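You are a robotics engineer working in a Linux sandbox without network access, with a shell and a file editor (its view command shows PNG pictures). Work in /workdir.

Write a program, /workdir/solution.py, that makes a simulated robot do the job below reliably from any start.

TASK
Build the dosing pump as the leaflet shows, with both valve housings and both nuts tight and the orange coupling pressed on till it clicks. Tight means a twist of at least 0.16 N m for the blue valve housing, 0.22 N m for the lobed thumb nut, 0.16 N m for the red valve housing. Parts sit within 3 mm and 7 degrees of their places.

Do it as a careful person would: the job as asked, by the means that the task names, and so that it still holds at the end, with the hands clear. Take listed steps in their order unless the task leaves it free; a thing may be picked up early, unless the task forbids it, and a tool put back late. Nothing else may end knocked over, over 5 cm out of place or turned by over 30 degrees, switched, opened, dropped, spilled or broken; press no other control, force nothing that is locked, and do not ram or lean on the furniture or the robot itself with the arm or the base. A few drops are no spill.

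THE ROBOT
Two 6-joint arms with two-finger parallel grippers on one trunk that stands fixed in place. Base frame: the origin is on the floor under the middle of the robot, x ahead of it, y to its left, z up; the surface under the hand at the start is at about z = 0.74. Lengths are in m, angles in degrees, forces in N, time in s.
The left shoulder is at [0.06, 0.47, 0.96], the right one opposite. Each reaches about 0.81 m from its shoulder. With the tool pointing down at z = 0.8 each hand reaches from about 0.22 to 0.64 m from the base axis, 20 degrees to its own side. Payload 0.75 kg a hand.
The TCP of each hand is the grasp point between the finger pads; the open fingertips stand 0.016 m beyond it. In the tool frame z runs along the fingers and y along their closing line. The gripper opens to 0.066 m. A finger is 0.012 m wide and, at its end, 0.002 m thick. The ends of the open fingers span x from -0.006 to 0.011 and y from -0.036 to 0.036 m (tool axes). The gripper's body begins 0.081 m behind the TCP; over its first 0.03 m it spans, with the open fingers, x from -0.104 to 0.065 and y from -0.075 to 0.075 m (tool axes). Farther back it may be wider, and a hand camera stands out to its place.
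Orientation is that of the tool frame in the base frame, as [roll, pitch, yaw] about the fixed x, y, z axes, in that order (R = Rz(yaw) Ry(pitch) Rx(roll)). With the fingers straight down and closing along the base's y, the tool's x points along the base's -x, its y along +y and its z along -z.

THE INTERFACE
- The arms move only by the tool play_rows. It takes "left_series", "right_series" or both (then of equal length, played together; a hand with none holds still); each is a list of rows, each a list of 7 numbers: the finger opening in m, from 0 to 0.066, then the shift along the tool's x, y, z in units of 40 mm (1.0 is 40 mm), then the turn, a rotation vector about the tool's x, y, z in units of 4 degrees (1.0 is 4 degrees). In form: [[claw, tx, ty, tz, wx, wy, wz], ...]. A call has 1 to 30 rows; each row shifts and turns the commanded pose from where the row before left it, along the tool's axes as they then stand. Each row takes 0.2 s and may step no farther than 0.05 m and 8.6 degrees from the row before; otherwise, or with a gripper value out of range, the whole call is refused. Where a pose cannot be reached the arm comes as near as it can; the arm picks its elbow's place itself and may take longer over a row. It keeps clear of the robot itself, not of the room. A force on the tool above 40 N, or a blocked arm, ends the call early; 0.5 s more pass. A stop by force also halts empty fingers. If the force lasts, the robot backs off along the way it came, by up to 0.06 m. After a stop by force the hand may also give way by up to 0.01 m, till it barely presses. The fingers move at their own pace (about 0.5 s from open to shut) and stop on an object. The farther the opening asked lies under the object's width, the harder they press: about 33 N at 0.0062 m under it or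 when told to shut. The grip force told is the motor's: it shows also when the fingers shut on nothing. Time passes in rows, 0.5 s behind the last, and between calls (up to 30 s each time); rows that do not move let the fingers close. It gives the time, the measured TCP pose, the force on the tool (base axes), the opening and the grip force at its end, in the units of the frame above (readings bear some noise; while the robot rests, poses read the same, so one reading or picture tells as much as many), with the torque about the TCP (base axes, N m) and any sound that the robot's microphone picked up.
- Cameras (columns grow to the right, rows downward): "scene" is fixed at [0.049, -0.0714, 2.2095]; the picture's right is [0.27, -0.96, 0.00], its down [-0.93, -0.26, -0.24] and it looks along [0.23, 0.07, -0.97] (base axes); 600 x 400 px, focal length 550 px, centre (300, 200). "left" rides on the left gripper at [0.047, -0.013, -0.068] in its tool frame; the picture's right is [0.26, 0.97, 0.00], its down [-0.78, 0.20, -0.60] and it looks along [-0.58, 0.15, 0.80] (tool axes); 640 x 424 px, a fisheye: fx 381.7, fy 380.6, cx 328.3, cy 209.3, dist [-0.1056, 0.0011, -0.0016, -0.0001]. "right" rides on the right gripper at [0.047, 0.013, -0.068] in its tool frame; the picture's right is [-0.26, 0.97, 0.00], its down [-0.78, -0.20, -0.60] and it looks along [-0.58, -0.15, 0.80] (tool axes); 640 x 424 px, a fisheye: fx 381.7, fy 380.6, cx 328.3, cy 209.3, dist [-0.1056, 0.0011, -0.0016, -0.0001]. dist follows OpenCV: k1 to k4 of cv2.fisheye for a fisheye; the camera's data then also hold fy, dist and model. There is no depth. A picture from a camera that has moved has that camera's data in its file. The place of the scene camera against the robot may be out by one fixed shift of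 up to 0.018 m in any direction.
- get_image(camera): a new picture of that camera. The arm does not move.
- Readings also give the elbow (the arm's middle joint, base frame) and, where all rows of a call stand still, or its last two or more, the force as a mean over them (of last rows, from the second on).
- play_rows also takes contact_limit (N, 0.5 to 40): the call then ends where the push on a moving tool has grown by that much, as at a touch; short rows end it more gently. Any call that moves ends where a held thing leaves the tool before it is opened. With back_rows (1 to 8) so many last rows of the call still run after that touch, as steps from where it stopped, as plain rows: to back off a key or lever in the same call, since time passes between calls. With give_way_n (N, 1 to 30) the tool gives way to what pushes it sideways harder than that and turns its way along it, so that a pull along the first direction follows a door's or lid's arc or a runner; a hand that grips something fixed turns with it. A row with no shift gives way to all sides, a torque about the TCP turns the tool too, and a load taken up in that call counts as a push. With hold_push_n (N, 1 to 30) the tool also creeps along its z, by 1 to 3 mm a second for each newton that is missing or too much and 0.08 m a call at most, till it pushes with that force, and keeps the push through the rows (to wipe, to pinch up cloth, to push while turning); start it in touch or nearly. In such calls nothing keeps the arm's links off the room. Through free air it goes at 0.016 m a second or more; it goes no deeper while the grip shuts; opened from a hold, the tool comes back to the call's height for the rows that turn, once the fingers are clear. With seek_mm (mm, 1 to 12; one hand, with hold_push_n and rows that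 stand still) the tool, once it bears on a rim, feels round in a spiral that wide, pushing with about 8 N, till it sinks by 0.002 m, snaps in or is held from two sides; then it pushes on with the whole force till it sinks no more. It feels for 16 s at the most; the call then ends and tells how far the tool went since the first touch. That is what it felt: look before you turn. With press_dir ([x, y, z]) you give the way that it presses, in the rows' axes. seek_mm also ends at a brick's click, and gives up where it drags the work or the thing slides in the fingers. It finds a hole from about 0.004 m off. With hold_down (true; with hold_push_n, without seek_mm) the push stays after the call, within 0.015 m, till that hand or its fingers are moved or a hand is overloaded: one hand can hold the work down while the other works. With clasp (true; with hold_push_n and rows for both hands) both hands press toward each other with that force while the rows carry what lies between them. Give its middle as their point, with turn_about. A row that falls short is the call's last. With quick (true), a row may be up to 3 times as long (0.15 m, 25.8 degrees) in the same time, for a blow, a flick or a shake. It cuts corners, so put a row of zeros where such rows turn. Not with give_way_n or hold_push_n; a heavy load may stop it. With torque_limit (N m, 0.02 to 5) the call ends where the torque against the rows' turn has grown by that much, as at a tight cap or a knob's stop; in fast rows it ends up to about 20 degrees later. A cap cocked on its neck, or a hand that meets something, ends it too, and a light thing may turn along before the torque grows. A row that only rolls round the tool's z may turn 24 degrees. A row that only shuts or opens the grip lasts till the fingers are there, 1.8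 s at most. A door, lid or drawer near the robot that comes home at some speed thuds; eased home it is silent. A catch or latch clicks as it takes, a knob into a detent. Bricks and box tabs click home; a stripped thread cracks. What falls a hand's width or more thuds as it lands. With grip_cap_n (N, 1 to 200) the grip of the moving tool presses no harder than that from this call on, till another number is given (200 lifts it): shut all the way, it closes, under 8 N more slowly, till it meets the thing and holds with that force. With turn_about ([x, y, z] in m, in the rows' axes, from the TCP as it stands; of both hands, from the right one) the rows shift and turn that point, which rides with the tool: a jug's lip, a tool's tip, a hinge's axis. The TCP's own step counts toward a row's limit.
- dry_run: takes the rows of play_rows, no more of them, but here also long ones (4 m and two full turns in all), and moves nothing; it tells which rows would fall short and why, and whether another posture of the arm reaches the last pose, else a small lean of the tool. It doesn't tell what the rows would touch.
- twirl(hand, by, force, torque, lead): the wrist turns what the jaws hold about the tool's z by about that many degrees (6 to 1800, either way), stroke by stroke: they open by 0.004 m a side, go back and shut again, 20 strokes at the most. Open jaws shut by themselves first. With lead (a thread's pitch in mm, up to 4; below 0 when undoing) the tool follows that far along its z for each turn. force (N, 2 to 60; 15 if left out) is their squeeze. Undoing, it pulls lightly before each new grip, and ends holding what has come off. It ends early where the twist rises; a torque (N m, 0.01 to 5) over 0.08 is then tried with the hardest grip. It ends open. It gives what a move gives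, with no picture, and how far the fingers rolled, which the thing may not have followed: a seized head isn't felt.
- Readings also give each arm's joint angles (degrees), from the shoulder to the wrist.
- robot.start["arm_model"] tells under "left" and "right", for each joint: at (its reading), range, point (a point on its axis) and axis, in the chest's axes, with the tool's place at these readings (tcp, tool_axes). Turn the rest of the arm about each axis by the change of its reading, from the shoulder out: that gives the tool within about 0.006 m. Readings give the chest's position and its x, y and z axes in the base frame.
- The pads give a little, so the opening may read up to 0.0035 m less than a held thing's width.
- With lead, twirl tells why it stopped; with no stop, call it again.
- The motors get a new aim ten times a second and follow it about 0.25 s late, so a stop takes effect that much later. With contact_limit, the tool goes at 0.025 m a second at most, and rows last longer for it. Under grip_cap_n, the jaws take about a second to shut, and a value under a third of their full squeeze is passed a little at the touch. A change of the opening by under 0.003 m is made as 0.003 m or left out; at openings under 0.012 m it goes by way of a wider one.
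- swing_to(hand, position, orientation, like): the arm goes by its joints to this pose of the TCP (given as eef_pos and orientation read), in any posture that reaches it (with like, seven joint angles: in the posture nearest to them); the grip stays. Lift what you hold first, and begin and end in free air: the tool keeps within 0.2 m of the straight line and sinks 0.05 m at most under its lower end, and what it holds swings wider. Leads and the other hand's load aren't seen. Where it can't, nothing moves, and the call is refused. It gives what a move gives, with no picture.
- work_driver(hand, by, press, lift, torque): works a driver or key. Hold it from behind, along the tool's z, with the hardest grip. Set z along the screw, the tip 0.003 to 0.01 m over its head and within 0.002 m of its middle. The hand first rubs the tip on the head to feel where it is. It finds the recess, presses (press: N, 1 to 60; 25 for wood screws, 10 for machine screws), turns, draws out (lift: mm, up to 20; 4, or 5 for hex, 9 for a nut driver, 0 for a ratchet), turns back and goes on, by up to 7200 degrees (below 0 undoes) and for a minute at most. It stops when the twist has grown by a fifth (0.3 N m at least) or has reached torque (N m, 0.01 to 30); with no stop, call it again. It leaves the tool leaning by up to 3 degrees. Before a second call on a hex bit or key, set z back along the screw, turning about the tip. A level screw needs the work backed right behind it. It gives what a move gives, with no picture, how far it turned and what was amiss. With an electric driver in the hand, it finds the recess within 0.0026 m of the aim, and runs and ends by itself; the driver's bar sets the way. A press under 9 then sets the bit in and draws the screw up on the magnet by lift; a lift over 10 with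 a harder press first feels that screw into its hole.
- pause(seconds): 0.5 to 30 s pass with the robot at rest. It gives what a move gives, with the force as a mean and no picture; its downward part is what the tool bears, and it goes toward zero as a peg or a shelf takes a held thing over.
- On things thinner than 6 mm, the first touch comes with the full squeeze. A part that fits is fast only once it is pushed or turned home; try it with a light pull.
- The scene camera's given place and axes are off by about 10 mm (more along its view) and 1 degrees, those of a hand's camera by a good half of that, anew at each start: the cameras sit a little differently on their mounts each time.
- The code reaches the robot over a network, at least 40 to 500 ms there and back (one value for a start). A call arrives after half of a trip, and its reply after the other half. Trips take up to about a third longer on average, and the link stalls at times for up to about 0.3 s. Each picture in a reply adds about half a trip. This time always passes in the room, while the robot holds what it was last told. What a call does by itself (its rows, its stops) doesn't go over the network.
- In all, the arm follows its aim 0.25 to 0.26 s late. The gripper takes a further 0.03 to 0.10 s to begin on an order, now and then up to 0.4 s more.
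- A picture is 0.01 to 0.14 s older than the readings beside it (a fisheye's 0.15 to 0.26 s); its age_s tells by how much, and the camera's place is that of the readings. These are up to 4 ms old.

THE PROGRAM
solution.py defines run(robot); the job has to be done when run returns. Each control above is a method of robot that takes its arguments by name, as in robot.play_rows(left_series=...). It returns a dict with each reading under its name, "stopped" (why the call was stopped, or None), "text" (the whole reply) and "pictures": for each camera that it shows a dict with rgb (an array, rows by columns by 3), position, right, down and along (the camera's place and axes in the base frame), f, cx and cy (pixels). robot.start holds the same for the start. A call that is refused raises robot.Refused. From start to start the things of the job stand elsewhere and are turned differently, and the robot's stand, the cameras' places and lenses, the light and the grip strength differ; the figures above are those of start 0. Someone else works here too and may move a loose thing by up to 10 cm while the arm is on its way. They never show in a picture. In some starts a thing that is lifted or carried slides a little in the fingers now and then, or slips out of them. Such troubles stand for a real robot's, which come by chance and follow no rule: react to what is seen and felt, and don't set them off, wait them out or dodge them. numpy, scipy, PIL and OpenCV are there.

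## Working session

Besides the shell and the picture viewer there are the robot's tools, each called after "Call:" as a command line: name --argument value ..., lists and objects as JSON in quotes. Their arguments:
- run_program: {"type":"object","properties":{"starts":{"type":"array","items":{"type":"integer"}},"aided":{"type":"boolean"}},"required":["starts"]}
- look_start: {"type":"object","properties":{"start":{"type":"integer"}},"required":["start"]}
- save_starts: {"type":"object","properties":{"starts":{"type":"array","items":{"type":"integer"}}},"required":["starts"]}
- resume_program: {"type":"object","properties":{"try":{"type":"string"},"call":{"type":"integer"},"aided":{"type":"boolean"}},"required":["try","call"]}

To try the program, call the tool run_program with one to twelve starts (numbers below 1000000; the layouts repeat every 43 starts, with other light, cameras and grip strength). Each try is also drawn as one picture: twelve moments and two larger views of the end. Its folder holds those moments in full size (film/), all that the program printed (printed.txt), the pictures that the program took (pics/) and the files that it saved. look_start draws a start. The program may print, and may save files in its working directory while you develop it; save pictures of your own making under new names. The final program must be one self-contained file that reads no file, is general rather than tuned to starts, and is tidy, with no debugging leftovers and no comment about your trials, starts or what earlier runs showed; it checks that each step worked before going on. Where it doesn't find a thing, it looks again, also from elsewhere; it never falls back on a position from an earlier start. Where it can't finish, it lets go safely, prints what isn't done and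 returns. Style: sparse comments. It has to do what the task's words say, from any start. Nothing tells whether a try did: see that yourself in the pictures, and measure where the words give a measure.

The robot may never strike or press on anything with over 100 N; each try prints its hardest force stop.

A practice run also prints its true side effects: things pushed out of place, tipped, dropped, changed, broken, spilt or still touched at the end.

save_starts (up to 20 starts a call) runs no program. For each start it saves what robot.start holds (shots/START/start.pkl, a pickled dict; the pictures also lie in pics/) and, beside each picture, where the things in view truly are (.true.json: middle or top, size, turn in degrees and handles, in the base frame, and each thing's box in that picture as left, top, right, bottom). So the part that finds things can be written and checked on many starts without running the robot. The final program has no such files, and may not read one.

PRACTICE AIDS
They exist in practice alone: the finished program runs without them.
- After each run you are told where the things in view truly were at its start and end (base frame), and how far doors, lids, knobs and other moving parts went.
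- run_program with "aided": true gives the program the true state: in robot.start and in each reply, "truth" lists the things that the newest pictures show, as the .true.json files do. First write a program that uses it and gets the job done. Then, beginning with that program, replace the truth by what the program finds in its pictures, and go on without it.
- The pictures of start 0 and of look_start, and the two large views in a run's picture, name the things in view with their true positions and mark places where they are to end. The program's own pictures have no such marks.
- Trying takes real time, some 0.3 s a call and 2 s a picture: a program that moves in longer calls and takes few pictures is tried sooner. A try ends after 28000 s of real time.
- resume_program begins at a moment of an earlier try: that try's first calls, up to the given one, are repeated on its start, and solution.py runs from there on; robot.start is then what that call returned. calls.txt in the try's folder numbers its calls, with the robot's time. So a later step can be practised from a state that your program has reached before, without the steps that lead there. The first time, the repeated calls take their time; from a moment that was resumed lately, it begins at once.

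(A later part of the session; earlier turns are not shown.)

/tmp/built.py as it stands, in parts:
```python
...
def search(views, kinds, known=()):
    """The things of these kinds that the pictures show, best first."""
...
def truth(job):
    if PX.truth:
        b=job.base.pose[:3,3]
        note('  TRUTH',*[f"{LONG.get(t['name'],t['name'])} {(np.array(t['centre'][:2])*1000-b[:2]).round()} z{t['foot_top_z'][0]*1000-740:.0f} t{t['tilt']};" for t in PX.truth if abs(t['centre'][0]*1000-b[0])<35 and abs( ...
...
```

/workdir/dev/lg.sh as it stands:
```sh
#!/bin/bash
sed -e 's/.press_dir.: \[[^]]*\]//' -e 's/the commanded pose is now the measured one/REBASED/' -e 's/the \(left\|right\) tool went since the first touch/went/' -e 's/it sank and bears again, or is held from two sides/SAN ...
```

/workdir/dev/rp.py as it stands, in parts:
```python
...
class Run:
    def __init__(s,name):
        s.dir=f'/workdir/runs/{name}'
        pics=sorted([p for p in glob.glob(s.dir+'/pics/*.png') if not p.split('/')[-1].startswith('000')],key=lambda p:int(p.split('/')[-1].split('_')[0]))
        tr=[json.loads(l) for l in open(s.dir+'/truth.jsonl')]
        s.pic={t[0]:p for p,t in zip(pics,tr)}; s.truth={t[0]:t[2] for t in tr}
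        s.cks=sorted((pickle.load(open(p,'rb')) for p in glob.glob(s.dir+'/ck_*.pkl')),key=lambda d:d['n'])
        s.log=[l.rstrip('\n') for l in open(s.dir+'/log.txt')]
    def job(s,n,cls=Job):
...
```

```bash
cd /workdir; dev/lg.sh 040_start13 200 | grep -v "base support\|tighten" | sed -n 1,400p | awk 'length>0' | cut -c1-170 | grep -v "TRUTH" | head -230
```

```text
   0 START clock 14:17:55
  44 survey 20 [('ball', np.float64(0.48))]
  44 CHECKPOINT survey t 81.9 clock 14:19:04 cpu 16
  44 MOVE seat right cost 3.9 at [ 512. -131.  750.] to [ 427. -108.  773.]
  47   look seat support 0.56 patch 0.91 [-0.5  0.1] tilt 20 [37. 41. 83. -1. 34. -1.]
  51   approach 5 [-0.2  0.9  1.1  0.1  0.   0.1]
  53   shut 23.0 21.9 support 0.58 [0.7 0.2] [ 1.9 -0.5 12.4]
  56   hold 23.0 n 191 support 0.91 fav 0.24 [-0.1 -0.1  0.1] [-0.  -0.2  0. ] est lean 0.2 foot [ 510.9 -130.6  765.1]
  56   short 1.5
  59   hold 23.0 n 191 support 0.89 fav 0.24 [-0.  -0.1  0. ] [-0.  -0.1  0. ] est lean 0.7 foot [ 429.4 -108.2  798.6]
  65   approach True 7 off [-0.6  0.6  8.7] tilt [ 0.1  0.  -0. ] F [-0.2 -0.4  2.1] t 121.7
  66   press off [ 0.9  1.1 -1.1] tilt [ 0.3 -0.2  0.1] F [-2.6 -2.4  9.7] t 123.6
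  67   hold 23.0 n 191 support 0.93 fav 0.24 [-0.  -0.1 -0. ] [-0.  -0.1  0. ] est lean 0.5 foot [ 427.2 -107.   774.2]
  71   gauge seat support 0.49 [ 0.2 -0.2  0.2] z 33.1 own 0.96
  71 MOVE seat left cost 4.6 at [467. 422. 750.] to [429.  97. 774.]
  76   look seat support 0.64 patch 0.94 [-0.4 -1.1] tilt 22 [  2.  32. 100. -19.  60. 127.]
  79   approach 4 [ 0.2 -0.8 -0.4 -0.2 -0.1 -0. ]
  81   shut 23.2 22.4 support 0.61 [-1.1  0.1] [ 4.6  0.5 12.8]
  84   hold 23.2 n 192 support 0.87 fav 0.24 [ 0.   0.1 -0. ] [ 0.  0. -0.] est lean 0.0 foot [465.3 420.8 767. ]
  84   short 0
  87   hold 23.2 n 192 support 0.77 fav 0.24 [ 0.   0.1 -0. ] [-0.   0.1  0. ] est lean 1.5 foot [432.1 102.1 790.7]
  94   approach True 8 off [1.1 0.1 8. ] tilt [-0.  -0.3 -0. ] F [0.5 0.5 1.2] t 159.5
  95   press off [ 1.3 -0.1  7.8] tilt [-0.1 -0.4  0.2] F [-6.4  6.   8. ] t 161.4
  96     >> {'hold_push_n': 4, , 'seek_mm': 3} went: [-0.001, 0.0003, -0.0071] | stop3: SANK; REBASED
  96   seek off [0.1 0.5 0.8] tilt [-0.1 -0.4 -0. ] F [ 2.1 -1.3  0.8] t 167.9
  97   hold 23.2 n 192 support 0.72 fav 0.24 [-0.  0. -0.] [-0.   0.1  0. ] est lean 0.3 foot [429.8  96.7 773.8]
 102   gauge seat support 0.64 [0.2 0.3 1.5] z 34.4 own 0.95
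 102 CHECKPOINT seat t 173.0 clock 14:20:19 cpu 24
 102 MOVE ball left cost 3.8 at [325. 157. 748.] to [430.  96. 791.]
 106   look ball support 0.75 patch 0.53 [ 1.5 -1.9] tilt 15 [-46.  23. 116. -12.  31.  51.]
 112   approach 7 [ 0.1 -0.1 -0.2  0.2  0.   0.1]
 114   shut 14.6 9.7 support 0.85 [ 1.4 -0.5] [ 4.3  0.5 12. ]
 116   hold 14.6 n 42 support 0.49 fav 0.24 [-0.   0.2 -0.1] [-0. -0.  0.] est lean 0.1 foot [327.5 156.1 763.8]
 116   short 0
 119   hold 14.6 n 42 support 0.79 fav 0.24 [-0.1  0.3 -0. ] [-0. -0.  0.] est lean 0.6 foot [429.2  98.1 807.3]
 123   approach True 5 off [-0.2  0.2  4.8] tilt [ 0.1 -0.  -0.1] F [-1.1 -0.2  1.8] t 197.8
 130   approach True 8 off [ 0.9 -0.4 -0.7] tilt [-0.3 -0.6 -0.1] F [ 0.4 -0.4  1.8] t 203.9
 134   gauge ball support 0.81 [ 0.3 -0.   0.8] z 48.8 own 0.85
 134 RELAY ball left cost 9.7 at [387. 388. 748.] to [326.  -4. 740.] lean 0
 138   look ball support 0.69 patch 0.51 [0.3 2.6] tilt 0 [-15.  18. 123.   3.  39.  -1.]
 142   approach 5 [ 1.1 -0.1  0.2  0.  -0.2  0.2]
 144   shut 14.6 9.9 support 0.69 [0.3 1.2] [ 2.2  0.4 10.5]
 146   hold 14.6 n 39 support 0.74 fav 0.24 [-0.1  0.  -0. ] [-0. -0.  0.] est lean 0.5 foot [385.5 390.4 762.8]
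 149   hold 14.6 n 39 support 0.44 fav 0.24 [0.1 0.  0.2] [-0.  0. -0.] est lean 1.6 foot [328.3   0.4 758.3]
 149   bare 1.00 of 69
 153   touch off [0.8 0.3 0.3] tilt [ 0.2 -0.2  0.1] F [-1.2  1.6  7.9] t 234.3
 156 MOVE ball right cost 3.4 at [327.  -4. 748.] to [ 426. -108.  791.]
 162   look ball support 0.71 patch 0.55 [-0.3 -0.2] tilt 13 [61. 41. 84. -1. 40. -1.]
 166   approach 5 [-0.3  0.1  0.4  0.2 -0.2  0.1]
 168   shut 14.6 9.5 support 0.81 [ 0.4 -0. ] [ 3.3 -0.5 11.6]
 171   hold 14.6 n 42 support 0.95 fav 0.24 [-0.1 -0.3 -0.1] [ 0. -0.  0.] est lean 0.4 foot [326.7  -4.9 764.1]
 171   short 0
 174   hold 14.6 n 42 support 0.68 fav 0.24 [-0.1 -0.3 -0.2] [ 0. -0.  0.] est lean 1.6 foot [ 428.  -104.8  817. ]
 178   approach True 5 off [-0.5  0.3  3.5] tilt [ 0.1 -0.  -0.2] F [0.8 0.3 1.6] t 270.7
 179   approach True 2 off [-0.5  0.3  1. ] tilt [ 0.1 -0.1 -0. ] F [0.4 0.1 1.1] t 271.6
 183   gauge ball support 0.95 [-0.1 -0.1  1. ] z 49.1 own 0.85
 183 CHECKPOINT ball t 275.0 clock 14:21:35 cpu 33
 183 MOVE cage left cost 5.6 at [402. 298. 752.] to [429.  97. 789.]
 189   look cage support 0.78 patch 0.95 [-0.1  0.3] tilt -0 [-28.  24. 111.   5.  45.   2.]
 194   approach 6 [ 0.8 -0.3  0.1 -0.2 -0.1 -0. ]
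 196   shut 23.4 14.0 support 0.70 [-0.1  0.7] [ 5.   0.4 11.3]
 198   hold 23.4 n 156 support 0.97 fav 0.24 [-0.1  0.   0.1] [ 0.  -0.2  0. ] est lean 0.4 foot [402.  298.7 764.8]
 198   short 0
 201   hold 23.4 n 156 support 0.90 fav 0.24 [-0. -0. -0.] [-0.  -0.1 -0. ] est lean 0.4 foot [428.3  99.4 814.8]
 208   approach True 8 off [ 0.3 -0.4 17.8] tilt [ 0.  -0.1 -0. ] F [ 0.5 -1.5  0.5] t 307.3
 212   approach True 5 off [-0.2 -0.2  5.2] tilt [0.1 0.  0.2] F [ 1.4 -1.2  2.6] t 310.8
 213   press off [ 0.7 -1.   1.4] tilt [-0.2 -0.1  0.3] F [ 0.5 -0.8 12.5] t 312.5
 214   hold 23.4 n 156 support 0.87 fav 0.24 [ 0.5 -0.  -0.1] [-0.   1.3 -0. ] est lean 1.0 foot [429.9  96.  790.1]
 218   gauge cage support 0.87 [-1.1  1.   2.3] z 51.5 own 0.92
 218 MOVE cage right cost 5.9 at [251.  75. 752.] to [ 427. -108.  789.]
 224   look cage support 0.54 patch 0.92 [-0.5 -0.9] tilt -1 [ 71.  59.  45.  -1.  75. -98.]
 229   approach 6 [ 0.7 -0.   1.2  0.4 -0.3  0. ]
 231   shut 23.4 14.3 support 0.50 [-0.4 -0.3] [ 4.5 -0.5 10.7]
 234   hold 23.4 n 142 support 0.89 fav 0.24 [ 0.1 -0.6 -0.3] [ 0.  0. -0.] est lean 0.2 foot [250.2  75.3 768.1]
 234   short 0
 237   hold 23.0 n 142 support 0.73 fav 0.24 [-0.  -0.4 -0.1] [-0.  -0.1 -0. ] est lean 1.2 foot [ 424.9 -106.1  821.5]
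 241   approach True 5 off [-0.3 -0.9 16.7] tilt [ 0.2 -0.1  0.2] F [2.2 2.4 1.4] t 352.9
 245   approach True 5 off [ 0.3 -0.6  5.6] tilt [ 0.3 -0.3 -0.2] F [-1.6 -0.2  0.9] t 356.4
 246   press off [ 0.1 -0.6  0.3] tilt [ 0.3 -0.3 -0.3] F [0.3 0.6 6.6] t 358.1
 247   hold 23.0 n 142 support 0.76 fav 0.24 [-0.  -0.4 -0. ] [-0.  0. -0.] est lean 0.5 foot [ 426.4 -108.6  789.2]
 251   gauge cage support 0.75 [-0.5 -0.4  1.6] z 51.0 own 0.88
 251 CHECKPOINT cage t 362.6 clock 14:22:56 cpu 42
 251 MOVE blue left cost 6.9 at [305. 281. 765.] to [428.  97. 775.]
 257   look blue support 0.71 patch 0.93 [ 0.5 -0.4] tilt 14 [-30.   7. 134. -17.  37.  85.]
 262   approach 6 [-1.1 -0.7  0.5  0.1  0.3 -0.1]
 264   shut 41.2 22.2 support 0.41 [ 2.5 -0.4] [-0.5  0.5 11.5]
 266   hold 41.2 n 185 support 0.95 fav 0.24 [-0.1  0.2 -0. ] [-0.1 -0.2  0. ] est lean 0.3 foot [306.1 282.4 763.9]
 266   short 0
 269   hold 41.2 n 185 support 0.91 fav 0.24 [ 0.   0.1 -0.1] [-0.1  0.1  0. ] est lean 1.2 foot [427.9  99.4 822.6]
 272   approach True 4 off [-0.5  0.2 39.2] tilt [0.3 0.5 0.1] F [-2.2  1.8 -0.1] t 393.3
 277   approach True 6 off [-0.3  0.7  6.3] tilt [ 0.1 -0.1  0.1] F [0.2 1.4 0.9] t 398.1
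 278   press off [ 0.7 -0.3 -0.3] tilt [-0.  -0.2  0.1] F [-2.9  3.8  9.3] t 400.0
 279   hold 40.9 n 185 support 0.63 fav 0.24 [ 1.2  0.1 -0.1] [-0.1  1.2  0. ] est lean 1.0 foot [429.7  96.9 774. ]
 280   stroke 115 [-11.5   9.6   4. ] [-0.21  0.03  0.06] 40.9
 285   gauge blue support 0.75 [ 0.  -0.1  0.2] z 34.6 own 0.97
 287   strokes left 7.2 -40.40336086272789 100.00000000000001
 292   approach 5 [-0.1 -0.3 -0.3  0.1  0.1 -0.1]
 294   stroke 100 [-11.7  10.3   6. ] [-0.2  -0.16  0.06] 40.9
 301   approach 4 [ 1.1  0.2 -0.4  0.3  0.3  0.4]
 303   stroke 100 [-9.6  8.   4.5] [0.01 0.06 0.1 ] 41.2
 308   approach 2 [-0.5 -0.4  3.1  0.6  0.7 -0.4]
 310   stroke 100 [-10.7   8.7   4.8] [0.13 0.08 0.09] 40.9
 319   approach 6 [ 0.7 -0.3  0.5  0.6  0.7  0. ]
 321   stroke 100 [-5.7  3.7 -0.1] [-0.11 -0.09  0.06] 41.2
 327   approach 3 [ 0.8  0.3 -0.6  1.3  1.2  0.1]
 329   stroke 100 [-7.3  4.   0.2] [-0.3  -0.26  0.05] 41.0
 336   approach 4 [ 0.4 -0.5 -0.3  1.4  1.3  0. ]
 338   stroke 100 [-5.2  2.3 -0.5] [-0.02 -0.01  0.03] 41.2
 348   approach 7 [-0.4 -0.3 -0.3  1.8  1.8  0.1]
 350   stroke 100 [-7.4  4.7 -0.3] [-0.35 -0.26  0.1 ] 41.2
 360   approach 7 [ 0.2  0.4 -1.1  2.1  2.   0.3]
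 362   stroke 100 [-8.4  6.3  1. ] [-0.15 -0.05  0.09] 40.9
 372   approach 7 [-1.3  1.1 -2.6  2.   2.   0.3]
 374   stroke 100 [-9.8  8.4  0.3] [-0.28 -0.27  0.05] 41.4
 382   approach 5 [ 0.9  0.6 -0.2  1.2  0.9  0.2]
 384     >> {'torque_limit': 0.25} stop8: the torque grew by the amount asked; REBASED
 384   stroke 55 [ 1.4 -1.5  6.9] [ 0.15  0.1  -0.31] 40.9
 389   tight True after 1074
 392   gauge blue support 0.77 [-0.   0.2  0.8] z 29.9 own 0.97
 392 CHECKPOINT blue t 571.9 clock 14:27:12 cpu 56
 392 RELAY red left cost 23.7 at [580. 114. 761.] to [238.  76. 761.] lean 90
 396   look red support 0.61 patch 0.70 [-0.4  0.2] tilt 4 [-36.  61.  37.   6.  70.  64.]
 401   approach 6 [ 0.6 -0.9  2.3 -0.6 -0.1 -0.1]
 403   shut 40.7 23.2 support 0.51 [-0.4 -0. ] [4.  0.4 5.9]
 406   hold 40.7 n 235 support 0.97 fav 0.24 [ 0. -0. -0.] [-0. -0. -0.] est lean 89.6 foot [585.  146.7 792.5]
 409   hold 40.7 n 235 support 0.92 fav 0.24 [-0.  0.  0.] [ 0. -0.  0.] est lean 89.2 foot [239.4  75.3 784.7]
 409   bare 1.00 of 1
 414   touch off [1.  0.3 0.6] tilt [-0.2 -0.1 -0.2] F [-2.3  3.8  3.5] t 605.4
 418 RELAY red left cost 16.6 at [263.  52. 761.] to [254.  60. 740.] lean 0
 422   look red support 0.74 patch 0.68 [2.1 0.6] tilt -32 [-61.  59.  48.  -4. 105. -15.]
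 429   approach 8 [-0.5  0.7  3.   0.   0.2 -0.4]
 431   shut 40.9 22.5 support 0.58 [0.5 1.1] [6.8 0.3 8.1]
 434   hold 40.9 n 255 support 0.90 fav 0.24 [-0.  -0.   0.1] [ 0.  -0.2 -0.1] est lean 90.0 foot [240.8  78.7 787.1]
 437   hold 40.9 n 255 support 0.84 fav 0.24 [ 0. -0. -0.] [ 0.   0.1 -0. ] est lean 0.8 foot [252.8  56.6 769.5]
 437   bare -1.00 of 0
 442   touch off [ 0.8 -0.9  1.5] tilt [-0.2 -0.2 -0. ] F [-3.5  4.3  3.5] t 641.0
 446 MOVE red right cost 6.9 at [255.  59. 774.] to [ 427. -109.  775.]
 452   look red support 0.54 patch 0.76 [0.5 0.5] tilt 13 [ 69.  41.  73.   4.  52. -19.]
 457   approach 6 [-0.8  0.2 -0.2 -0.1  0.1  0.2]
 459   shut 41.4 23.2 support 0.39 [-0.5 -0.6] [-0.4 -0.5 10.9]
 462   hold 41.4 n 284 support 0.86 fav 0.24 [-0.5 -0.3  0.1] [ 0.1 -0.8 -0. ] est lean 0.4 foot [254.3  57.6 764.2]
 462   short 0
 465   hold 41.2 n 284 support 0.58 fav 0.24 [ 0.2 -0.2  0.2] [0.  0.1 0. ] est lean 1.2 foot [ 425.9 -109.6  829. ]
 468   approach True 4 off [-0.1 -0.2 40. ] tilt [ 0.2 -0.  -0. ] F [0.5 1.4 0.5] t 679.4
 474   approach True 7 off [-0.3  0.8  6.7] tilt [ 0.2 -0.1  0. ] F [1.  2.1 1.3] t 684.9
 475   press off [ 0.3  1.1 -0.3] tilt [ 0.3 -0.1 -0.3] F [-0.2 -1.2  9.8] t 686.8
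 476   hold 41.2 n 284 support 0.55 fav 0.24 [ 0.2 -0.   0.1] [-0.   0.2  0. ] est lean 0.5 foot [ 426.9 -108.1  774.5]
 477   stroke 115 [-4.2 -5.4  2.7] [0.29 0.14 0.04] 40.9
 482   gauge red support 0.73 [-0.3 -0.1  0.6] z 35.0 own 0.79
 484   strokes right 7.2 139.56022473386398 100.00000000000001
 490   approach 6 [ 0.2  0.1  0.6 -0.  -0.   0.1]
 492   stroke 100 [-0.6  0.   5.8] [-0.04  0.36  0.02] 40.7
 503   approach 7 [ 0.8 -0.2  1.1  0.3 -0.1 -0.2]
 505   stroke 100 [-3.3 -3.6  4.5] [-0.02 -0.06  0.01] 41.4
 517   approach 8 [-0.2  0.2 -0.1 -0.  -0.  -0.1]
 519   stroke 100 [-7.1 -6.4 10.3] [-0.1   0.43  0.04] 40.9
 525   approach 3 [-0.3 -0.5  1.3 -0.  -0.  -0. ]
 527   stroke 100 [ 6.2  6.6 -6.2] [-0.02  0.12  0.03] 41.2
 535   approach 5 [ 0.1 -0.3  2.6  0.2 -0.4  0. ]
 537   stroke 100 [ 4.8  6.2 -7.8] [0.04 0.06 0.  ] 41.0
 543   approach 3 [ 0.7  0.6 -0.3  0.2 -0.5 -0.3]
 545   stroke 100 [ 1.9  1.6 -6.2] [0.19 0.11 0.05] 41.2
 553   approach 5 [-0.7  0.1 -0.3  0.1  0.  -0. ]
 555   stroke 100 [ 5.5  4.6 -3.5] [-0.03  0.22 -0.01] 41.2
 561   approach 3 [-0.4  0.6 -0.7  0.5 -0.7 -0.1]
 563   stroke 100 [ 5.8  5.8 -2.5] [-0.12  0.17  0.04] 40.9
 569   approach 3 [ 0.   0.5  0.5  0.4 -0.3 -0.3]
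 571   stroke 99 [ 6.8  6.5 -4.2] [-0.08  0.14  0.03] 41.4
 578   approach 4 [-0.2  1.2  0.2  0.4 -0.3 -0.3]
 580     >> {'torque_limit': 0.25} stop11: the torque grew by the amount asked; REBASED
 580   stroke 76 [-2.4 -1.6  0.3] [ 0.15 -0.02 -0.15] 40.9
 584   tight True after 1091
 587   gauge red support 0.76 [-0.3 -0.1  1.2] z 30.2 own 0.75
 587 CHECKPOINT red t 865.7 clock 14:32:02 cpu 84
 587 MOVE seal left cost 10.5 at [557. 298. 744.] to [427.  -7. 782.]
 592   look seal support 0.50 patch 0.81 [-0.3 -0. ] tilt 46 [ -4.  62.  52. -41.  84. 118.]
 596   approach 5 [-0.8  1.1 -0.7 -0.   0.3  0.1]
 598   shut 4.9 16.8 support 0.52 [ 0.  -2.5] [  7.7 -18.7  15.8]
 600   hold 4.9 n 240 support 0.87 fav 0.24 [-0. -0.  0.] [ 0.  0. -0.] est lean 0.1 foot [555.7 295.6 765.3]
 600   short 0
 604   hold 4.9 n 240 support 0.74 fav 0.24 [-0.   0.1 -0. ] [ 0.   0.1 -0. ] est lean 1.6 foot [430.5  -4.6 793.1]
 607   approach True 4 off [0.6 0.5 1.2] tilt [0.5 0.2 0.8] F [1.  0.4 1.1] t 903.2
 611   approach True 5 off [-0.8 -0.5 -1.7] tilt [0.3 0.3 0.4] F [ 1.  -2.1  1.2] t 906.8
 615   gauge seal support 0.48 [ 0.2 -0.5  9.6] z 37.6 own 0.14
 619   gauge seal support 0.49 [0.1 0.  3.5] z 31.5 own 0.35
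 619 CHECKPOINT seal t 916.6 clock 14:32:44 cpu 92
 619 MOVE barrel left cost 4.6 at [576. 234. 777.] to [426.  -7. 776.]
 622   look barrel support 0.01 patch -0.14 [ 1.3 -5.1] tilt 14 [-25.  41.  71.   3.  55.   1.]
 622 TROUBLE the barrel is no longer there
 626   found barrel 1 [655. 297. 777.] score 0.85 False
 626 MOVE barrel left cost 4.6 at [654. 296. 777.] to [426.  -7. 776.]
 629   look barrel support 0.70 patch 0.84 [0.2 0.5] tilt 14 [-18.  53.  46.   5.  67.  -5.]
 633   approach 5 [ 0.6 -0.7 -0.1 -0.1 -0.2  0.1]
 635   shut 42.2 15.7 support 0.71 [-0.5  1. ] [ 4.2  0.2 11.7]
 638   hold 42.2 n 333 support 0.95 fav 0.24 [-0.4  0.1  0.1] [-0.  -0.4  0. ] est lean 0.3 foot [652.9 298.2 764.6]
 638   short 0
 641   hold 42.2 n 333 support 0.89 fav 0.24 [ 0.2 -0.   0.1] [-0.  0. -0.] est lean 1.3 foot [427.6  -4.9 792.1]
 644   approach True 4 off [-0.4 -0.2  8.1] tilt [-0.2  0.3  0.1] F [ 0.8 -0.9  1.7] t 951.1
 645   press off [ 0.2 -0.9  1. ] tilt [-0.5  0.2  0.5] F [ 0.  -0.7  9.8] t 953.0
 646   hold 42.2 n 333 support 0.89 fav 0.24 [ 1.   0.  -0.3] [-0.  1.  0.] est lean 0.6 foot [427.1  -6.7 776.9]
 651   gauge barrel support 0.84 [-0.2  0.2  0.6] z 36.6 own 0.99
 651 CHECKPOINT barrel t 958.4 clock 14:33:24 cpu 99
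 651 MOVE piston right cost 3.7 at [ 518. -379.  806.] to [427.  -6. 783.]
 656   look piston support 0.88 patch 0.38 [-0.5 -0.1] tilt 14 [11. 18. 97.  1. 49. -6.]
 661   approach 6 [ 0.7  0.2  0.1 -0.1  0.2  0.1]
 663   shut 11.0 33.4 support 0.70 [ 0.6 -0.1] [ 1.8 -0.5 12.2]
 666   hold 12.0 n 315 support 0.85 fav 0.65 [ 7.2 -1.  28.2] [ 0.3 -0.1 -0.1] est lean 0.5 foot [ 518.4 -381.8  737.9]
 666   short 0
 669   hold 8.0 n 315 support 0.78 fav 0.24 [ 0.  -0.5 -0. ] [ 0.2 -0.  -0. ] est lean 1.8 foot [425.6 -10.5 856.7]
 669 TROUBLE the piston has slid in the fingers
 673   hold 8.0 n 315 support 0.88 fav 0.25 [ 1.  -0.3  2.1] [ 0.   0.1 -0. ] est lean 0.8 foot [ 460.7 -209.6  765.7]
 673   bare 1.00 of 7
 678   touch off [-0.4 -0.4 -0.9] tilt [ 0.  -0.2  0. ] F [0.8 0.8 0.2] t 996.7
 682 MOVE piston right cost 3.8 at [ 462. -212.  806.] to [427.  -7. 782.]
 686   look piston support 0.76 patch 0.48 [-1.6 -1. ] tilt 15 [ 30.  20.  92.   9.  53. -36.]
 691   approach 6 [-0.1 -0.4 -0.5 -0.   0.3 -0.1]
 693   shut 11.0 33.2 support 0.60 [0.1 0.8] [ 3.1 -0.5 12.3]
 696   hold 11.0 n 301 support 0.95 fav 0.24 [-0.2 -0.4  0. ] [ 0.1 -0.1 -0. ] est lean 0.1 foot [ 459.6 -213.5  766.8]
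 696   short 0
 699   hold 11.0 n 301 support 0.84 fav 0.24 [ 0.  -0.3  0. ] [ 0. -0. -0.] est lean 1.0 foot [426.4  -9.2 860.8]
 702   approach True 4 off [-0.7 -0.6 69.9] tilt [-0.5  0.3  0. ] F [ 4.1  6.7 -0.4] t 1023.8
 703   press off [ 1.6  3.6 32.7] tilt [ 0.3 -0.1 -0. ] F [2.9 5.  1.2] t 1027.7
 704   press off [5.1 8.4 3.6] tilt [ 1.6 -1.   0.1] F [0.7 1.  1. ] t 1031.2
 709   gauge piston support 0.83 [-0.   0.  -0.2] z 41.8 own 0.58
 709 CHECKPOINT piston t 1035.8 clock 14:34:31 cpu 106
 709 MOVE gland right cost 5.9 at [326. -86. 757.] to [427.  -7. 843.]
 713   look gland support 0.52 patch 0.92 [0.2 0.2] tilt 15 [ 55.  27. 103.   2.  34.  -9.]
 719   approach 7 [-0.3  1.6  1.5  0.1 -0.1 -0. ]
 721   shut 23.0 23.0 support 0.52 [ 0.6 -0.3] [ 2.2 -0.5 11.1]
 724   hold 23.0 n 292 support 0.93 fav 0.24 [-0.1 -0.1 -0. ] [-0.  -0.1  0. ] est lean 0.4 foot [327.1 -84.9 766.8]
```

```bash
cd /workdir; dev/lg.sh 040_start13 190 | awk '$1>=724' | grep -v "base support" | cut -c1-190 | head -150
```

```text
 724   hold 23.0 n 292 support 0.93 fav 0.24 [-0.1 -0.1 -0. ] [-0.  -0.1  0. ] est lean 0.4 foot [327.1 -84.9 766.8]
 724   short 0
 727   hold 23.0 n 292 support 0.90 fav 0.24 [ 0.  -0.1  0. ] [-0.   0.1  0. ] est lean 0.1 foot [428.1  -9.5 928.7]
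 732   approach True 6 off [ 0.8  0.  71.4] tilt [0.2 0.  0.2] F [-3.3 -3.5 -0.4] t 1065.8
 733   press off [ 2.8  2.  26.3] tilt [ 0.5 -0.1 -0. ] F [0.9 0.8 1.4] t 1069.7
 734   press off [2.9 2.7 1.7] tilt [ 0.5 -0.  -0.1] F [0.7 0.4 2.3] t 1072.8
 735   hold 23.0 n 292 support 0.79 fav 0.24 [ 0.1 -0.1 -0.1] [0.  0.1 0. ] est lean 0.3 foot [429.1  -4.7 844.5]
 740   gauge gland support 0.63 [0.  0.  0.8] z 103.3 own 0.91
 740   TRUTH seat [  4. 108.] z33 t0; ball [  0. -97.] z46 t11; cage [  0. -97.] z50 t0; ball [  4. 108.] z47 t7; cage [  4. 107.] z50 t0; seal [2. 6.] z28 t0; barrel [2. 6.] z36 t0; piston 
 740 CHECKPOINT gland t 1078.2 clock 14:35:20 cpu 111
 740 MOVE yoke right cost 6.6 at [ 290. -196.  745.] to [427.  -7. 858.]
 744   look yoke support 0.71 patch 0.81 [8.2 2.9] tilt 15 [ 55.  17. 128. -21.  22.  51.]
 747   look yoke support 0.75 patch 0.79 [-0.3 -0.1] tilt 14 [ 54.  18. 126. -18.  23.  46.]
 752   approach 6 [ 0.5  0.4 -0.3  0.2 -0.3 -0.2]
 754   shut 41.2 32.8 support 0.53 [ 1.5 -0.5] [ 2.5 -0.5 15.5]
 757   hold 41.2 n 345 support 0.97 fav 0.24 [-0.  -0.6 -0.1] [ 0.  -0.2  0. ] est lean 0.3 foot [ 297.5 -193.6  765.4]
 757   short 0
 760   hold 41.2 n 345 support 0.98 fav 0.24 [ 0.1 -0.6 -0.1] [0.1 0.  0. ] est lean 0.6 foot [428.   -8.1 923.3]
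 766   hold 41.2 n 345 support 0.97 fav 0.24 [ 0.1 -0.5 -0.1] [ 0.   0.1 -0. ] est lean 0.2 foot [427.2  -4.5 926.6]
 768   approach True 3 off [ 0.6 -0.3 56. ] tilt [-0.7  0.7 -0.1] F [8.6 9.6 0.1] t 1113.4
 775   approach True 8 off [ 0.1  0.3 30.9] tilt [-0.3  0.2 -0.1] F [1.3 1.1 0.1] t 1120.4
 776   press off [ 1.   2.8 10.4] tilt [ 0.3 -0.2 -0.1] F [-0.9 -1.7  4.6] t 1123.9
 777   press off [ 0.9  2.7 10. ] tilt [ 0.3 -0.2 -0.1] F [-0.6 -0.3  3.5] t 1126.0
 778     >> {'hold_push_n': 4, , 'seek_mm': 3} went: [-0.0006, -0.0006, -0.009] | stop3: SANK; REBASED
 778   seek off [0.4 2.  0.9] tilt [ 0.3  0.  -0. ] F [-6.5 -6.8 -3. ] t 1129.6
 779   hold 41.2 n 345 support 0.98 fav 0.73 [ 0.7 -0.3 -1.1] [ 0.   6.5 -0. ] est lean 6.2 foot [426.8  -6.1 860.1]
 784   gauge yoke support 0.99 [ 0.1 -0.  -0.1] z 117.9 own 0.92
 784   TRUTH seat [  4. 109.] z33 t0; ball [ -0. -96.] z46 t11; cage [ -0. -96.] z50 t0; ball [  4. 109.] z47 t7; cage [  4. 108.] z50 t0; seal [2. 7.] z28 t0; barrel [2. 7.] z36 t0; piston 
 784 CHECKPOINT yoke t 1134.6 clock 14:36:28 cpu 117
 784 MOVE spacer right cost 5.5 at [ 415. -286.  746.] to [426. -56. 869.]
 787   look spacer support 0.76 patch 0.90 [-0.3 -0.2] tilt 0 [ 28.  27. 107.   2.  43.   4.]
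 791   approach 5 [ 0.7 -0.8  0.3 -0.2  0.1 -0.3]
 793   shut 18.8 19.4 support 0.59 [-0.2  0. ] [ 3.5 -0.4 12.2]
 796   hold 18.8 n 120 support 0.98 fav 0.24 [-0. -0.  0.] [-0.  -0.2 -0. ] est lean 0.1 foot [ 413.7 -286.4  765.1]
 796   short 0
 799   hold 18.8 n 120 support 0.83 fav 0.24 [-0.  -0.   0.1] [-0.   0.5 -0. ] est lean 1.2 foot [425.4 -55.4 905.8]
 801   approach True 3 off [-0.9 -0.1 21.7] tilt [-0.5  0.3  0.1] F [2.2 2.4 0.9] t 1160.0
 802   press off [0.4 1.2 2.7] tilt [ 0.1 -0.   0.1] F [-0.2  0.2  2.3] t 1162.9
 803   hold 18.8 n 120 support 0.85 fav 0.24 [ 0.  -0.   0.1] [-0.   0.5 -0. ] est lean 0.4 foot [425.6 -54.6 871. ]
 808   gauge spacer support 0.79 [0.  0.  0.4] z 128.4 own 0.58
 808 MOVE spacer left cost 7.2 at [347.  65. 746.] to [428.  41. 869.]
 813   look spacer support 0.73 patch 0.94 [ 0.6 -0.6] tilt 20 [-52.  33. 102. -11.  28.  36.]
 818   approach 6 [ 0.2  0.2 -0.5  0.1 -0.1  0.1]
 820   shut 19.0 19.9 support 0.55 [0.8 0. ] [ 5.1  0.5 14.5]
 821     >> {} stop4: the held thing left the tool; REBASED
 822 TROUBLE the spacer is not in the fingers
 823     >> {} stop1: the held thing left the tool; REBASED
 831   found spacer 1 [350.  64. 746.] score 0.84 False
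 831 MOVE spacer left cost 7.3 at [350.  65. 746.] to [428.  41. 869.]
 834   look spacer support 0.63 patch 0.92 [ 0.3 -0.2] tilt 21 [-52.  32. 101. -11.  28.  33.]
 838   approach 5 [-1.1 -0.4 -0.4  0.1  0.2 -0.1]
 840   shut 18.8 19.5 support 0.55 [1.8 0.2] [ 5.   0.5 13.8]
 842   hold 18.6 n 131 support 0.98 fav 0.24 [-0.   0.1  0. ] [-0.  -0.2  0. ] est lean 0.2 foot [349.9  66.4 762.7]
 842   short 0
 845   hold 18.6 n 131 support 0.98 fav 0.24 [ 0.   0.1 -0. ] [-0. -0.  0.] est lean 0.2 foot [432.2  41.5 904.5]
 851   approach True 7 off [ 0.5  0.1 20.6] tilt [-0.  -0.4  0.1] F [ 1.5 -1.4  2.1] t 1223.9
 852   press off [ 1.3 -0.7 19.9] tilt [-0.4 -0.5  0.4] F [-0.5  0.7  3.6] t 1226.6
 853     >> {'hold_push_n': 4, , 'seek_mm': 3} went: [-0.0009, 0.0009, -0.0158] | stop3: SANK; REBASED
 853   seek off [-0.6  0.5  3.3] tilt [-0.3 -0.  -0.1] F [0.5 0.6 2.5] t 1234.6
 854   hold 18.6 n 131 support 0.97 fav 0.45 [ 0.8  0.1 -1. ] [ 0.1  7.9 -0. ] est lean 7.6 foot [428.6  41.8 871.5]
 859   gauge spacer support 0.71 [-0.5 -0.1  0.1] z 128.1 own 0.60
 859   TRUTH seat [  4. 108.] z33 t0; ball [ -0. -97.] z46 t11; cage [ -0. -97.] z50 t0; spacer [  1. -42.] z128 t0; ball [  4. 108.] z47 t7; cage [  4. 107.] z50 t0; spacer [ 2. 53.] z128 t
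 859 CHECKPOINT spacer t 1239.4 clock 14:38:30 cpu 130
 859 MOVE nut right cost 3.4 at [ 367. -357.  752.] to [426. -55. 887.]
 865   look nut support 0.65 patch 0.86 [-0.5  0.2] tilt -1 [ 21.  16. 125.   1.  38.  -6.]
 869   approach 5 [ 0.8 -0.2 -0.5 -0.1 -0.3 -0. ]
 871   shut 32.5 33.1 support 0.63 [-0.3  0.4] [-0.7 -0.5 12.6]
 873   hold 32.5 n 135 support 0.75 fav 0.24 [ 0.2 -0.1 -0.2] [ 0. -0. -0.] est lean 0.2 foot [ 364.1 -358.   764.2]
 873   short 0
 876   hold 32.5 n 135 support 0.65 fav 0.31 [-1.4  0.2 -0.3] [ 0.  -6.3  0. ] est lean 5.4 foot [426.4 -54.5 897.3]
 885   approach False 10 off [-0.1  0.1  3.9] tilt [ 2.6 -2.2  0.3] F [-0.1  1.   1.2] t 1274.9
 886   press off [ 1.   1.2 -0.6] tilt [ 3.2 -2.4  0.4] F [ 1.9  2.9 11.5] t 1276.6
 887   hold 32.7 n 135 support 0.62 fav 0.24 [ 0.1  0.1 -0.2] [ 0.  -0.1  0. ] est lean 4.1 foot [425.8 -54.5 886.4]
 888   stroke 195 [2.5 4.2 1.2] [-0.13  0.07  0.04] 32.5
 893   gauge nut support 0.34 [ 0.1 -0.2  2.2] z 147.9 own 0.84
 896   strokes right 0.0 168.52055034207757 239.99999999999997
 901   approach 5 [ 0.5  0.8 -0.   0.4 -0.4 -0.1]
 904   stroke 240 [6.  7.4 7.1] [-0.29  0.28  0.09] 32.5
 912   approach 4 [ 0.1  0.1  0.2  0.1 -0.1 -0.1]
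 915   stroke 240 [4.  6.9 0.3] [ 0.15 -0.21  0.03] 32.5
 924   approach 5 [ 0.8  0.8  2.   0.1 -0.1  0. ]
 927   stroke 239 [7.4 9.6 5.3] [0.06 0.1  0.04] 32.5
 937   approach 6 [-0.6  0.2  0.  -1.2  0.9 -0.1]
 940   stroke 240 [10.9 12.9 -2.8] [ 0.05 -0.05  0.06] 32.5
 950   approach 6 [ 0.5  0.9  1.3 -0.6  0.5 -0.1]
 953   stroke 240 [ 1.8  2.6 -9.2] [ 0.05 -0.13  0.05] 32.5
 961   approach 5 [ 0.4 -0.   1.3 -0.5  0.4 -0.1]
 964   stroke 239 [ 7.2 10.4 -4.6] [-0.16 -0.1   0.04] 32.5
 971   approach 4 [ 0.1 -0.6  0.3 -0.4  0.1 -0.2]
 973   stroke 117 [-2.6 -2.1  0.4] [ 0.3  -0.02  0.07] 32.5
 976   tight False after 1750
 978   gauge nut support 0.70 [-0.1 -0.2  1. ] z 141.3 own 0.85
 978 MOVE nut right cost 8.2 at [ 552. -235.  752.] to [429.  40. 887.]
 982   look nut support 0.61 patch 0.79 [-0.2 -0.1] tilt 21 [26. 37. 90.  1. 30. -0.]
 987   approach 6 [-0.1 -0.5 -0.2 -0.2  0.   0.2]
 989   shut 32.5 32.5 support 0.48 [-0.2  0.1] [ 1.2 -0.4 12.8]
 991   hold 32.5 n 179 support 0.89 fav 0.24 [-0. -0. -0.] [ 0. -0. -0.] est lean 0.3 foot [ 551.5 -234.2  764.4]
 991   short 0
 994   hold 32.5 n 179 support 0.66 fav 0.24 [0.6 0.2 0.7] [ 0.   0.5 -0. ] est lean 1.5 foot [428.2  38.8 901.6]
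 997   approach True 4 off [ 0.7 -0.6  4.6] tilt [-0.6  0.1  0.2] F [ 9.5 12.   1.1] t 1490.0
 998   press off [ 0.4  0.2 -0.2] tilt [-0.2 -0.1  0.2] F [5.3 6.1 5.3] t 1491.7
 999   hold 32.5 n 179 support 0.67 fav 0.24 [0.  0.1 0.1] [ 0.  -0.1 -0.1] est lean 0.3 foot [428.2  39.8 886.7]
1000   stroke 90 [ -9.8 -14.6   4.2] [0.32 0.04 0.02] 32.5
1005   gauge nut support 0.45 [-0.6  0.1 -0.8] z 145.2 own 0.86
1010   strokes left 0.0 70.92480852824916 239.99999999999997
1013   approach 3 [ 0.   0.2 -0.7 -0.7 -0.4 -0.2]
1016   stroke 240 [-13.5  15.6   5.8] [-0.13 -0.09  0.04] 32.5
1025   approach 6 [-0.9  0.3 -0.4 -0.9 -1.1 -0.3]
1028   stroke 240 [-9.9 11.2  4.1] [-0.27 -0.08  0.04] 32.5
```

```bash
cd /workdir; python3 - <<'E'
import json
for l in open('runs/040_start13/truth.jsonl'):
    n,t,T=json.loads(l)
    if n in (766,779,854,873,876,887,893,994,999):
        print(n,[(x['name'],x['tilt'],round(x['foot_top_z'][0]*1000-740)) for x in T if x['name'] in('pump yoke','brass spacer','lobed thumb nut') and x['foot_top_z'][0]>0.76])
E
```

```text
766 [('pump yoke', 0, 187)]
779 [('pump yoke', 6, 114)]
854 [('brass spacer', 0, 128), ('brass spacer', 7, 130), ('pump yoke', 0, 118)]
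873 [('brass spacer', 0, 128), ('brass spacer', 0, 128), ('pump yoke', 0, 118)]
876 [('brass spacer', 0, 128), ('brass spacer', 0, 128), ('pump yoke', 0, 118), ('lobed thumb nut', 1, 157)]
887 [('brass spacer', 0, 128), ('brass spacer', 0, 128), ('pump yoke', 0, 118), ('lobed thumb nut', 0, 146)]
893 [('brass spacer', 0, 128), ('brass spacer', 0, 128), ('pump yoke', 0, 118)]
994 [('brass spacer', 0, 128), ('brass spacer', 0, 128), ('pump yoke', 0, 118), ('lobed thumb nut', 2, 160), ('lobed thumb nut', 0, 140)]
999 [('brass spacer', 0, 128), ('brass spacer', 0, 128), ('pump yoke', 0, 118), ('lobed thumb nut', 0, 146), ('lobed thumb nut', 0, 140)]
```

```bash
cd /workdir/runs; grep -B2 -A2 -E "held thing left|thud" 03[3-9]*/log.txt 04*/log.txt | grep -v "base support" | cut -c1-210 | sed 's/\/log.txt//; s/_start/_/' | head -90; for r in 034 035 039 040; do echo $r picks $(cat ${r}_*/log.txt | grep -c " shut "); done
```

```text
034_1- 497   approach 8 [-0.5  0.2 -0.7  0.1  0.3 -0.3]
034_1- 499   shut 41.4 22.3 support 0.51 [-0.  -0.2] [5.1 0.4 9.6]
034_1: 501     >> play_rows {} stopped in row 1 (left hand): the held thing left the tool; the commanded pose is now the measured one
034_1- 502 TROUBLE the red housing is not in the fingers
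034_1- 510   found red 1 [360. 303. 761.] score 0.71 False
--
034_1- 526   hold 40.8 n 302 support 0.88 -> 0.88 [ 0.   0.  -0.1] [-0.  -0.1  0. ] est lean 0.9 foot [256.5  60.2 766.9]
034_1- 531   touch off [ 0.5 -1.8  1.4] tilt [-0.2 -0.  -0. ] F [ 0.5 -0.4  0.5] t 653.5
034_1: 533     >> play_rows {} heard: thud
034_1: 534     >> play_rows {} heard: thud
034_1- 535 MOVE red right cost 8.4 [84. 15.  0.] at [255.  58. 774.] to [523. -97. 776.]
034_1- 540   look red support 0.09 patch 0.23 [0.6 0.9]
--
034_7-  86   hold 23.1 n 175 support 0.73 -> 0.73 [0.  0.5 0.1] [ 0.   0.2 -0. ] est lean 0.6 foot [249.1  66.4 763.1]
034_7-  91   touch off [-0.3 -0.5  0.5] tilt [ 0.1 -0.2  0.2] F [-3.3 -7.4  2.3] t 135.2
034_7:  93     >> play_rows {} heard: thud, thud
034_7-  95 MOVE seat right cost 4.8 [144.  15.   0.] at [246.  68. 750.] to [ 485. -107.  774.]
034_7-  98   look seat support 0.03 patch -0.10 [-1.7  1.6]
--
034_9- 136   hold 14.7 n 37 support 0.89 -> 0.89 [ 0.  -0.  -0.1] [ 0. -0.  0.] est lean 1.5 foot [241.6  22.4 771.6]
034_9- 142   touch off [ 0.7 -0.2  0.5] tilt [-0.   0.1 -0.1] F [-1.4 -4.4  1.9] t 214.0
034_9: 144     >> play_rows {} heard: thud
034_9- 146 MOVE ball right cost 4.3 [156.  15.   0.] at [239.  20. 748.] to [ 475. -303.  793.]
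034_9- 149   look ball support 0.20 patch -0.02 [2.3 0. ]
--
039_14- 716   press off [2.5 2.1 1.3] tilt [-3.4  3.3 -0.5] F [0.3 0.8 3.5] t 1133.8
039_14- 717   hold 11.0 n 214 support 0.13 -> 0.27 [-15.9   0.1   8.3] [-0.  -9.5  0. ] est lean 4.8 foot [495.3 -37.4 781.1]
039_14: 720     >> play_rows {} heard: thud, thud
039_14- 722   gauge piston support 0.01 [-0.1  0.2 -0. ] z 42.0 own 0.00
--
039_15- 775   seek off [ 5.6  0.2 19.2] tilt [-5.2  5.2  0.9] F [-0.8 -1.1  4.3] t 1288.8
039_15- 776   press off [ 5.6  0.1 19.2] tilt [-5.2  5.1  0.8] F [2.9 2.2 3.6] t 1291.6
039_15: 781     >> play_rows {} stopped in row 1 (right hand): the held thing left the tool; the commanded pose is now the measured one
039_15- 782 TROUBLE the yoke is not in the fingers
039_15- 793   found yoke 2 [ 184. -161.  745.] score 0.47 False
--
040_13- 818   approach 6 [ 0.2  0.2 -0.5  0.1 -0.1  0.1]
040_13- 820   shut 19.0 19.9 support 0.55 [0.8 0. ] [ 5.1  0.5 14.5]
040_13: 821     >> play_rows {} stopped in row 4 (left hand): the held thing left the tool; the commanded pose is now the measured one
040_13- 822 TROUBLE the spacer is not in the fingers
040_13: 823     >> play_rows {} stopped in row 1 (left hand): the held thing left the tool; the commanded pose is now the measured one
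040_13- 831   found spacer 1 [350.  64. 746.] score 0.84 False
040_13- 831 MOVE spacer left cost 7.3 at [350.  65. 746.] to [428.  41. 869.]
034 picks 110
035 picks 0
039 picks 153
040 picks 22
```

```bash
cd /workdir/runs; python3 - <<'E'
import glob,re
# slides: large in-hand change right after the lift or later
for f in sorted(glob.glob('039*/log.txt')+glob.glob('040*/log.txt')+glob.glob('034*/log.txt')):
    kind=None;k=0
    for l in open(f):
        m=re.search(r'look (\w+) support',l)
        if m: kind=m[1];k=0
        m=re.search(r'hold ([\d.]+) n (\d+) support ([\d.]+).*?\[([^\]]*)\] \[([^\]]*)\]',l)
        if m:
            k+=1; d=[float(x) for x in m[4].split()]; r=[float(x) for x in m[5].split()]
            if k<=2 and (max(map(abs,d))>2.5 or max(map(abs,r))>4 or float(m[3])<0.3): print(f[:11],kind,k,l.strip()[:110])
E
```

```text
034_start1/ ball 2 220   hold 14.7 n 35 support 0.46 -> 0.76 [ 1.4  0.1 -1.2] [-0.  13.  -0.1] est lean 12.6 foot [521.4 114.  81
034_start12 ball 2 163   hold 14.7 n 31 support 0.61 -> 0.77 [ 1.1 -0.3 -0.9] [ 0.  11.5  0.2] est lean 11.3 foot [ 428.  -204.8 
034_start2/ ball 2 145   hold 14.8 n 36 support 0.54 -> 0.67 [ 1.1  0.3 -1.2] [ 0.  11.3  0. ] est lean 11.5 foot [381.3  55.9 81
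034_start2/ ball 2 206   hold 14.8 n 38 support 0.59 -> 0.72 [ 1.1 -0.3 -0.8] [-0.   9.5 -0.1] est lean 9.3 foot [ 383.  -154.4  
034_start3/ ball 1 196   hold 14.7 n 32 support 0.65 -> 0.77 [-0.9  0.1 -0.5] [-0.  -6.7 -0. ] est lean 6.3 foot [527.1 320.8 765
034_start3/ ball 2 254   hold 14.7 n 49 support 0.59 -> 0.80 [-1.8  0.3  0.5] [ -0.  -10.5  -0.1] est lean 10.3 foot [479.8 106.9
034_start4/ ball 1 280   hold 14.7 n 32 support 0.77 -> 0.97 [-1.3  0.8  0.8] [-0.  -8.3  0. ] est lean 8.4 foot [280.2 158.5 766
034_start4/ ball 2 284   hold 14.7 n 32 support 0.70 -> 0.90 [0.5 0.7 0.2] [-0.   6.1 -0. ] est lean 5.9 foot [253.7 101.6 766. ]
034_start4/ ball 2 308   hold 14.7 n 30 support 0.47 -> 0.76 [-2.   0.6  0.6] [ -0.1 -11.8  -0.2] est lean 11.0 foot [ 482.8 -102
034_start4/ barrel 2 738   hold 41.6 n 300 support 0.49 -> 0.90 [0.1 0.1 5.2] [ 0.1 -1.9 -0. ] est lean 0.3 foot [477.6   2.5 782.2
034_start4/ nut 2 983   hold 32.7 n 111 support 0.15 -> 0.79 [1.  0.4 5.1] [-0.  -0.8  0. ] est lean 0.1 foot [485.7 -51.3 896.8
034_start9/ ball 2 199   hold 14.7 n 40 support 0.53 -> 0.70 [ 1.  -0.3 -1. ] [ 0.1 11.1  0.3] est lean 9.9 foot [ 474.9 -298.9  
039_start13 ball 2 142   hold 14.6 n 41 support 0.22 -> 0.35 [-0.1 -0.1  2.5] [ 0. -0. -0.] est lean 1.7 foot [328.2   0.7 754.6]
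039_start14 red 1 463   hold 40.7 n 268 support 0.45 -> 0.95 [-2.6 -0.1  4.2] [ 0.  -3.6 -0.1] est lean 85.7 foot [323.4  78.  7
039_start14 piston 1 699   hold 11.0 n 214 support 0.26 -> 0.43 [-5.1  0.1  8.7] [-0.2 -4.6  0.1] est lean 4.1 foot [ 499.9 -303.8 
039_start14 piston 2 702   hold 11.0 n 214 support 0.48 -> 0.64 [11.8  1.5 -7.3] [-0.5  7.1  0.2] est lean 7.9 foot [470.3 -59.6 86
039_start17 red 2 429   hold 40.7 n 277 support 0.23 -> 0.64 [ 2.9 -0.3  3.4] [ 0.2  1.4 -0.1] est lean 0.8 foot [484.7 -52.1 82
040_start13 piston 1 666   hold 12.0 n 315 support 0.85 fav 0.65 [ 7.2 -1.  28.2] [ 0.3 -0.1 -0.1] est lean 0.5 foot [ 518.4 -381.8
040_start13 nut 2 876   hold 32.5 n 135 support 0.65 fav 0.31 [-1.4  0.2 -0.3] [ 0.  -6.3  0. ] est lean 5.4 foot [426.4 -54.5 8
```

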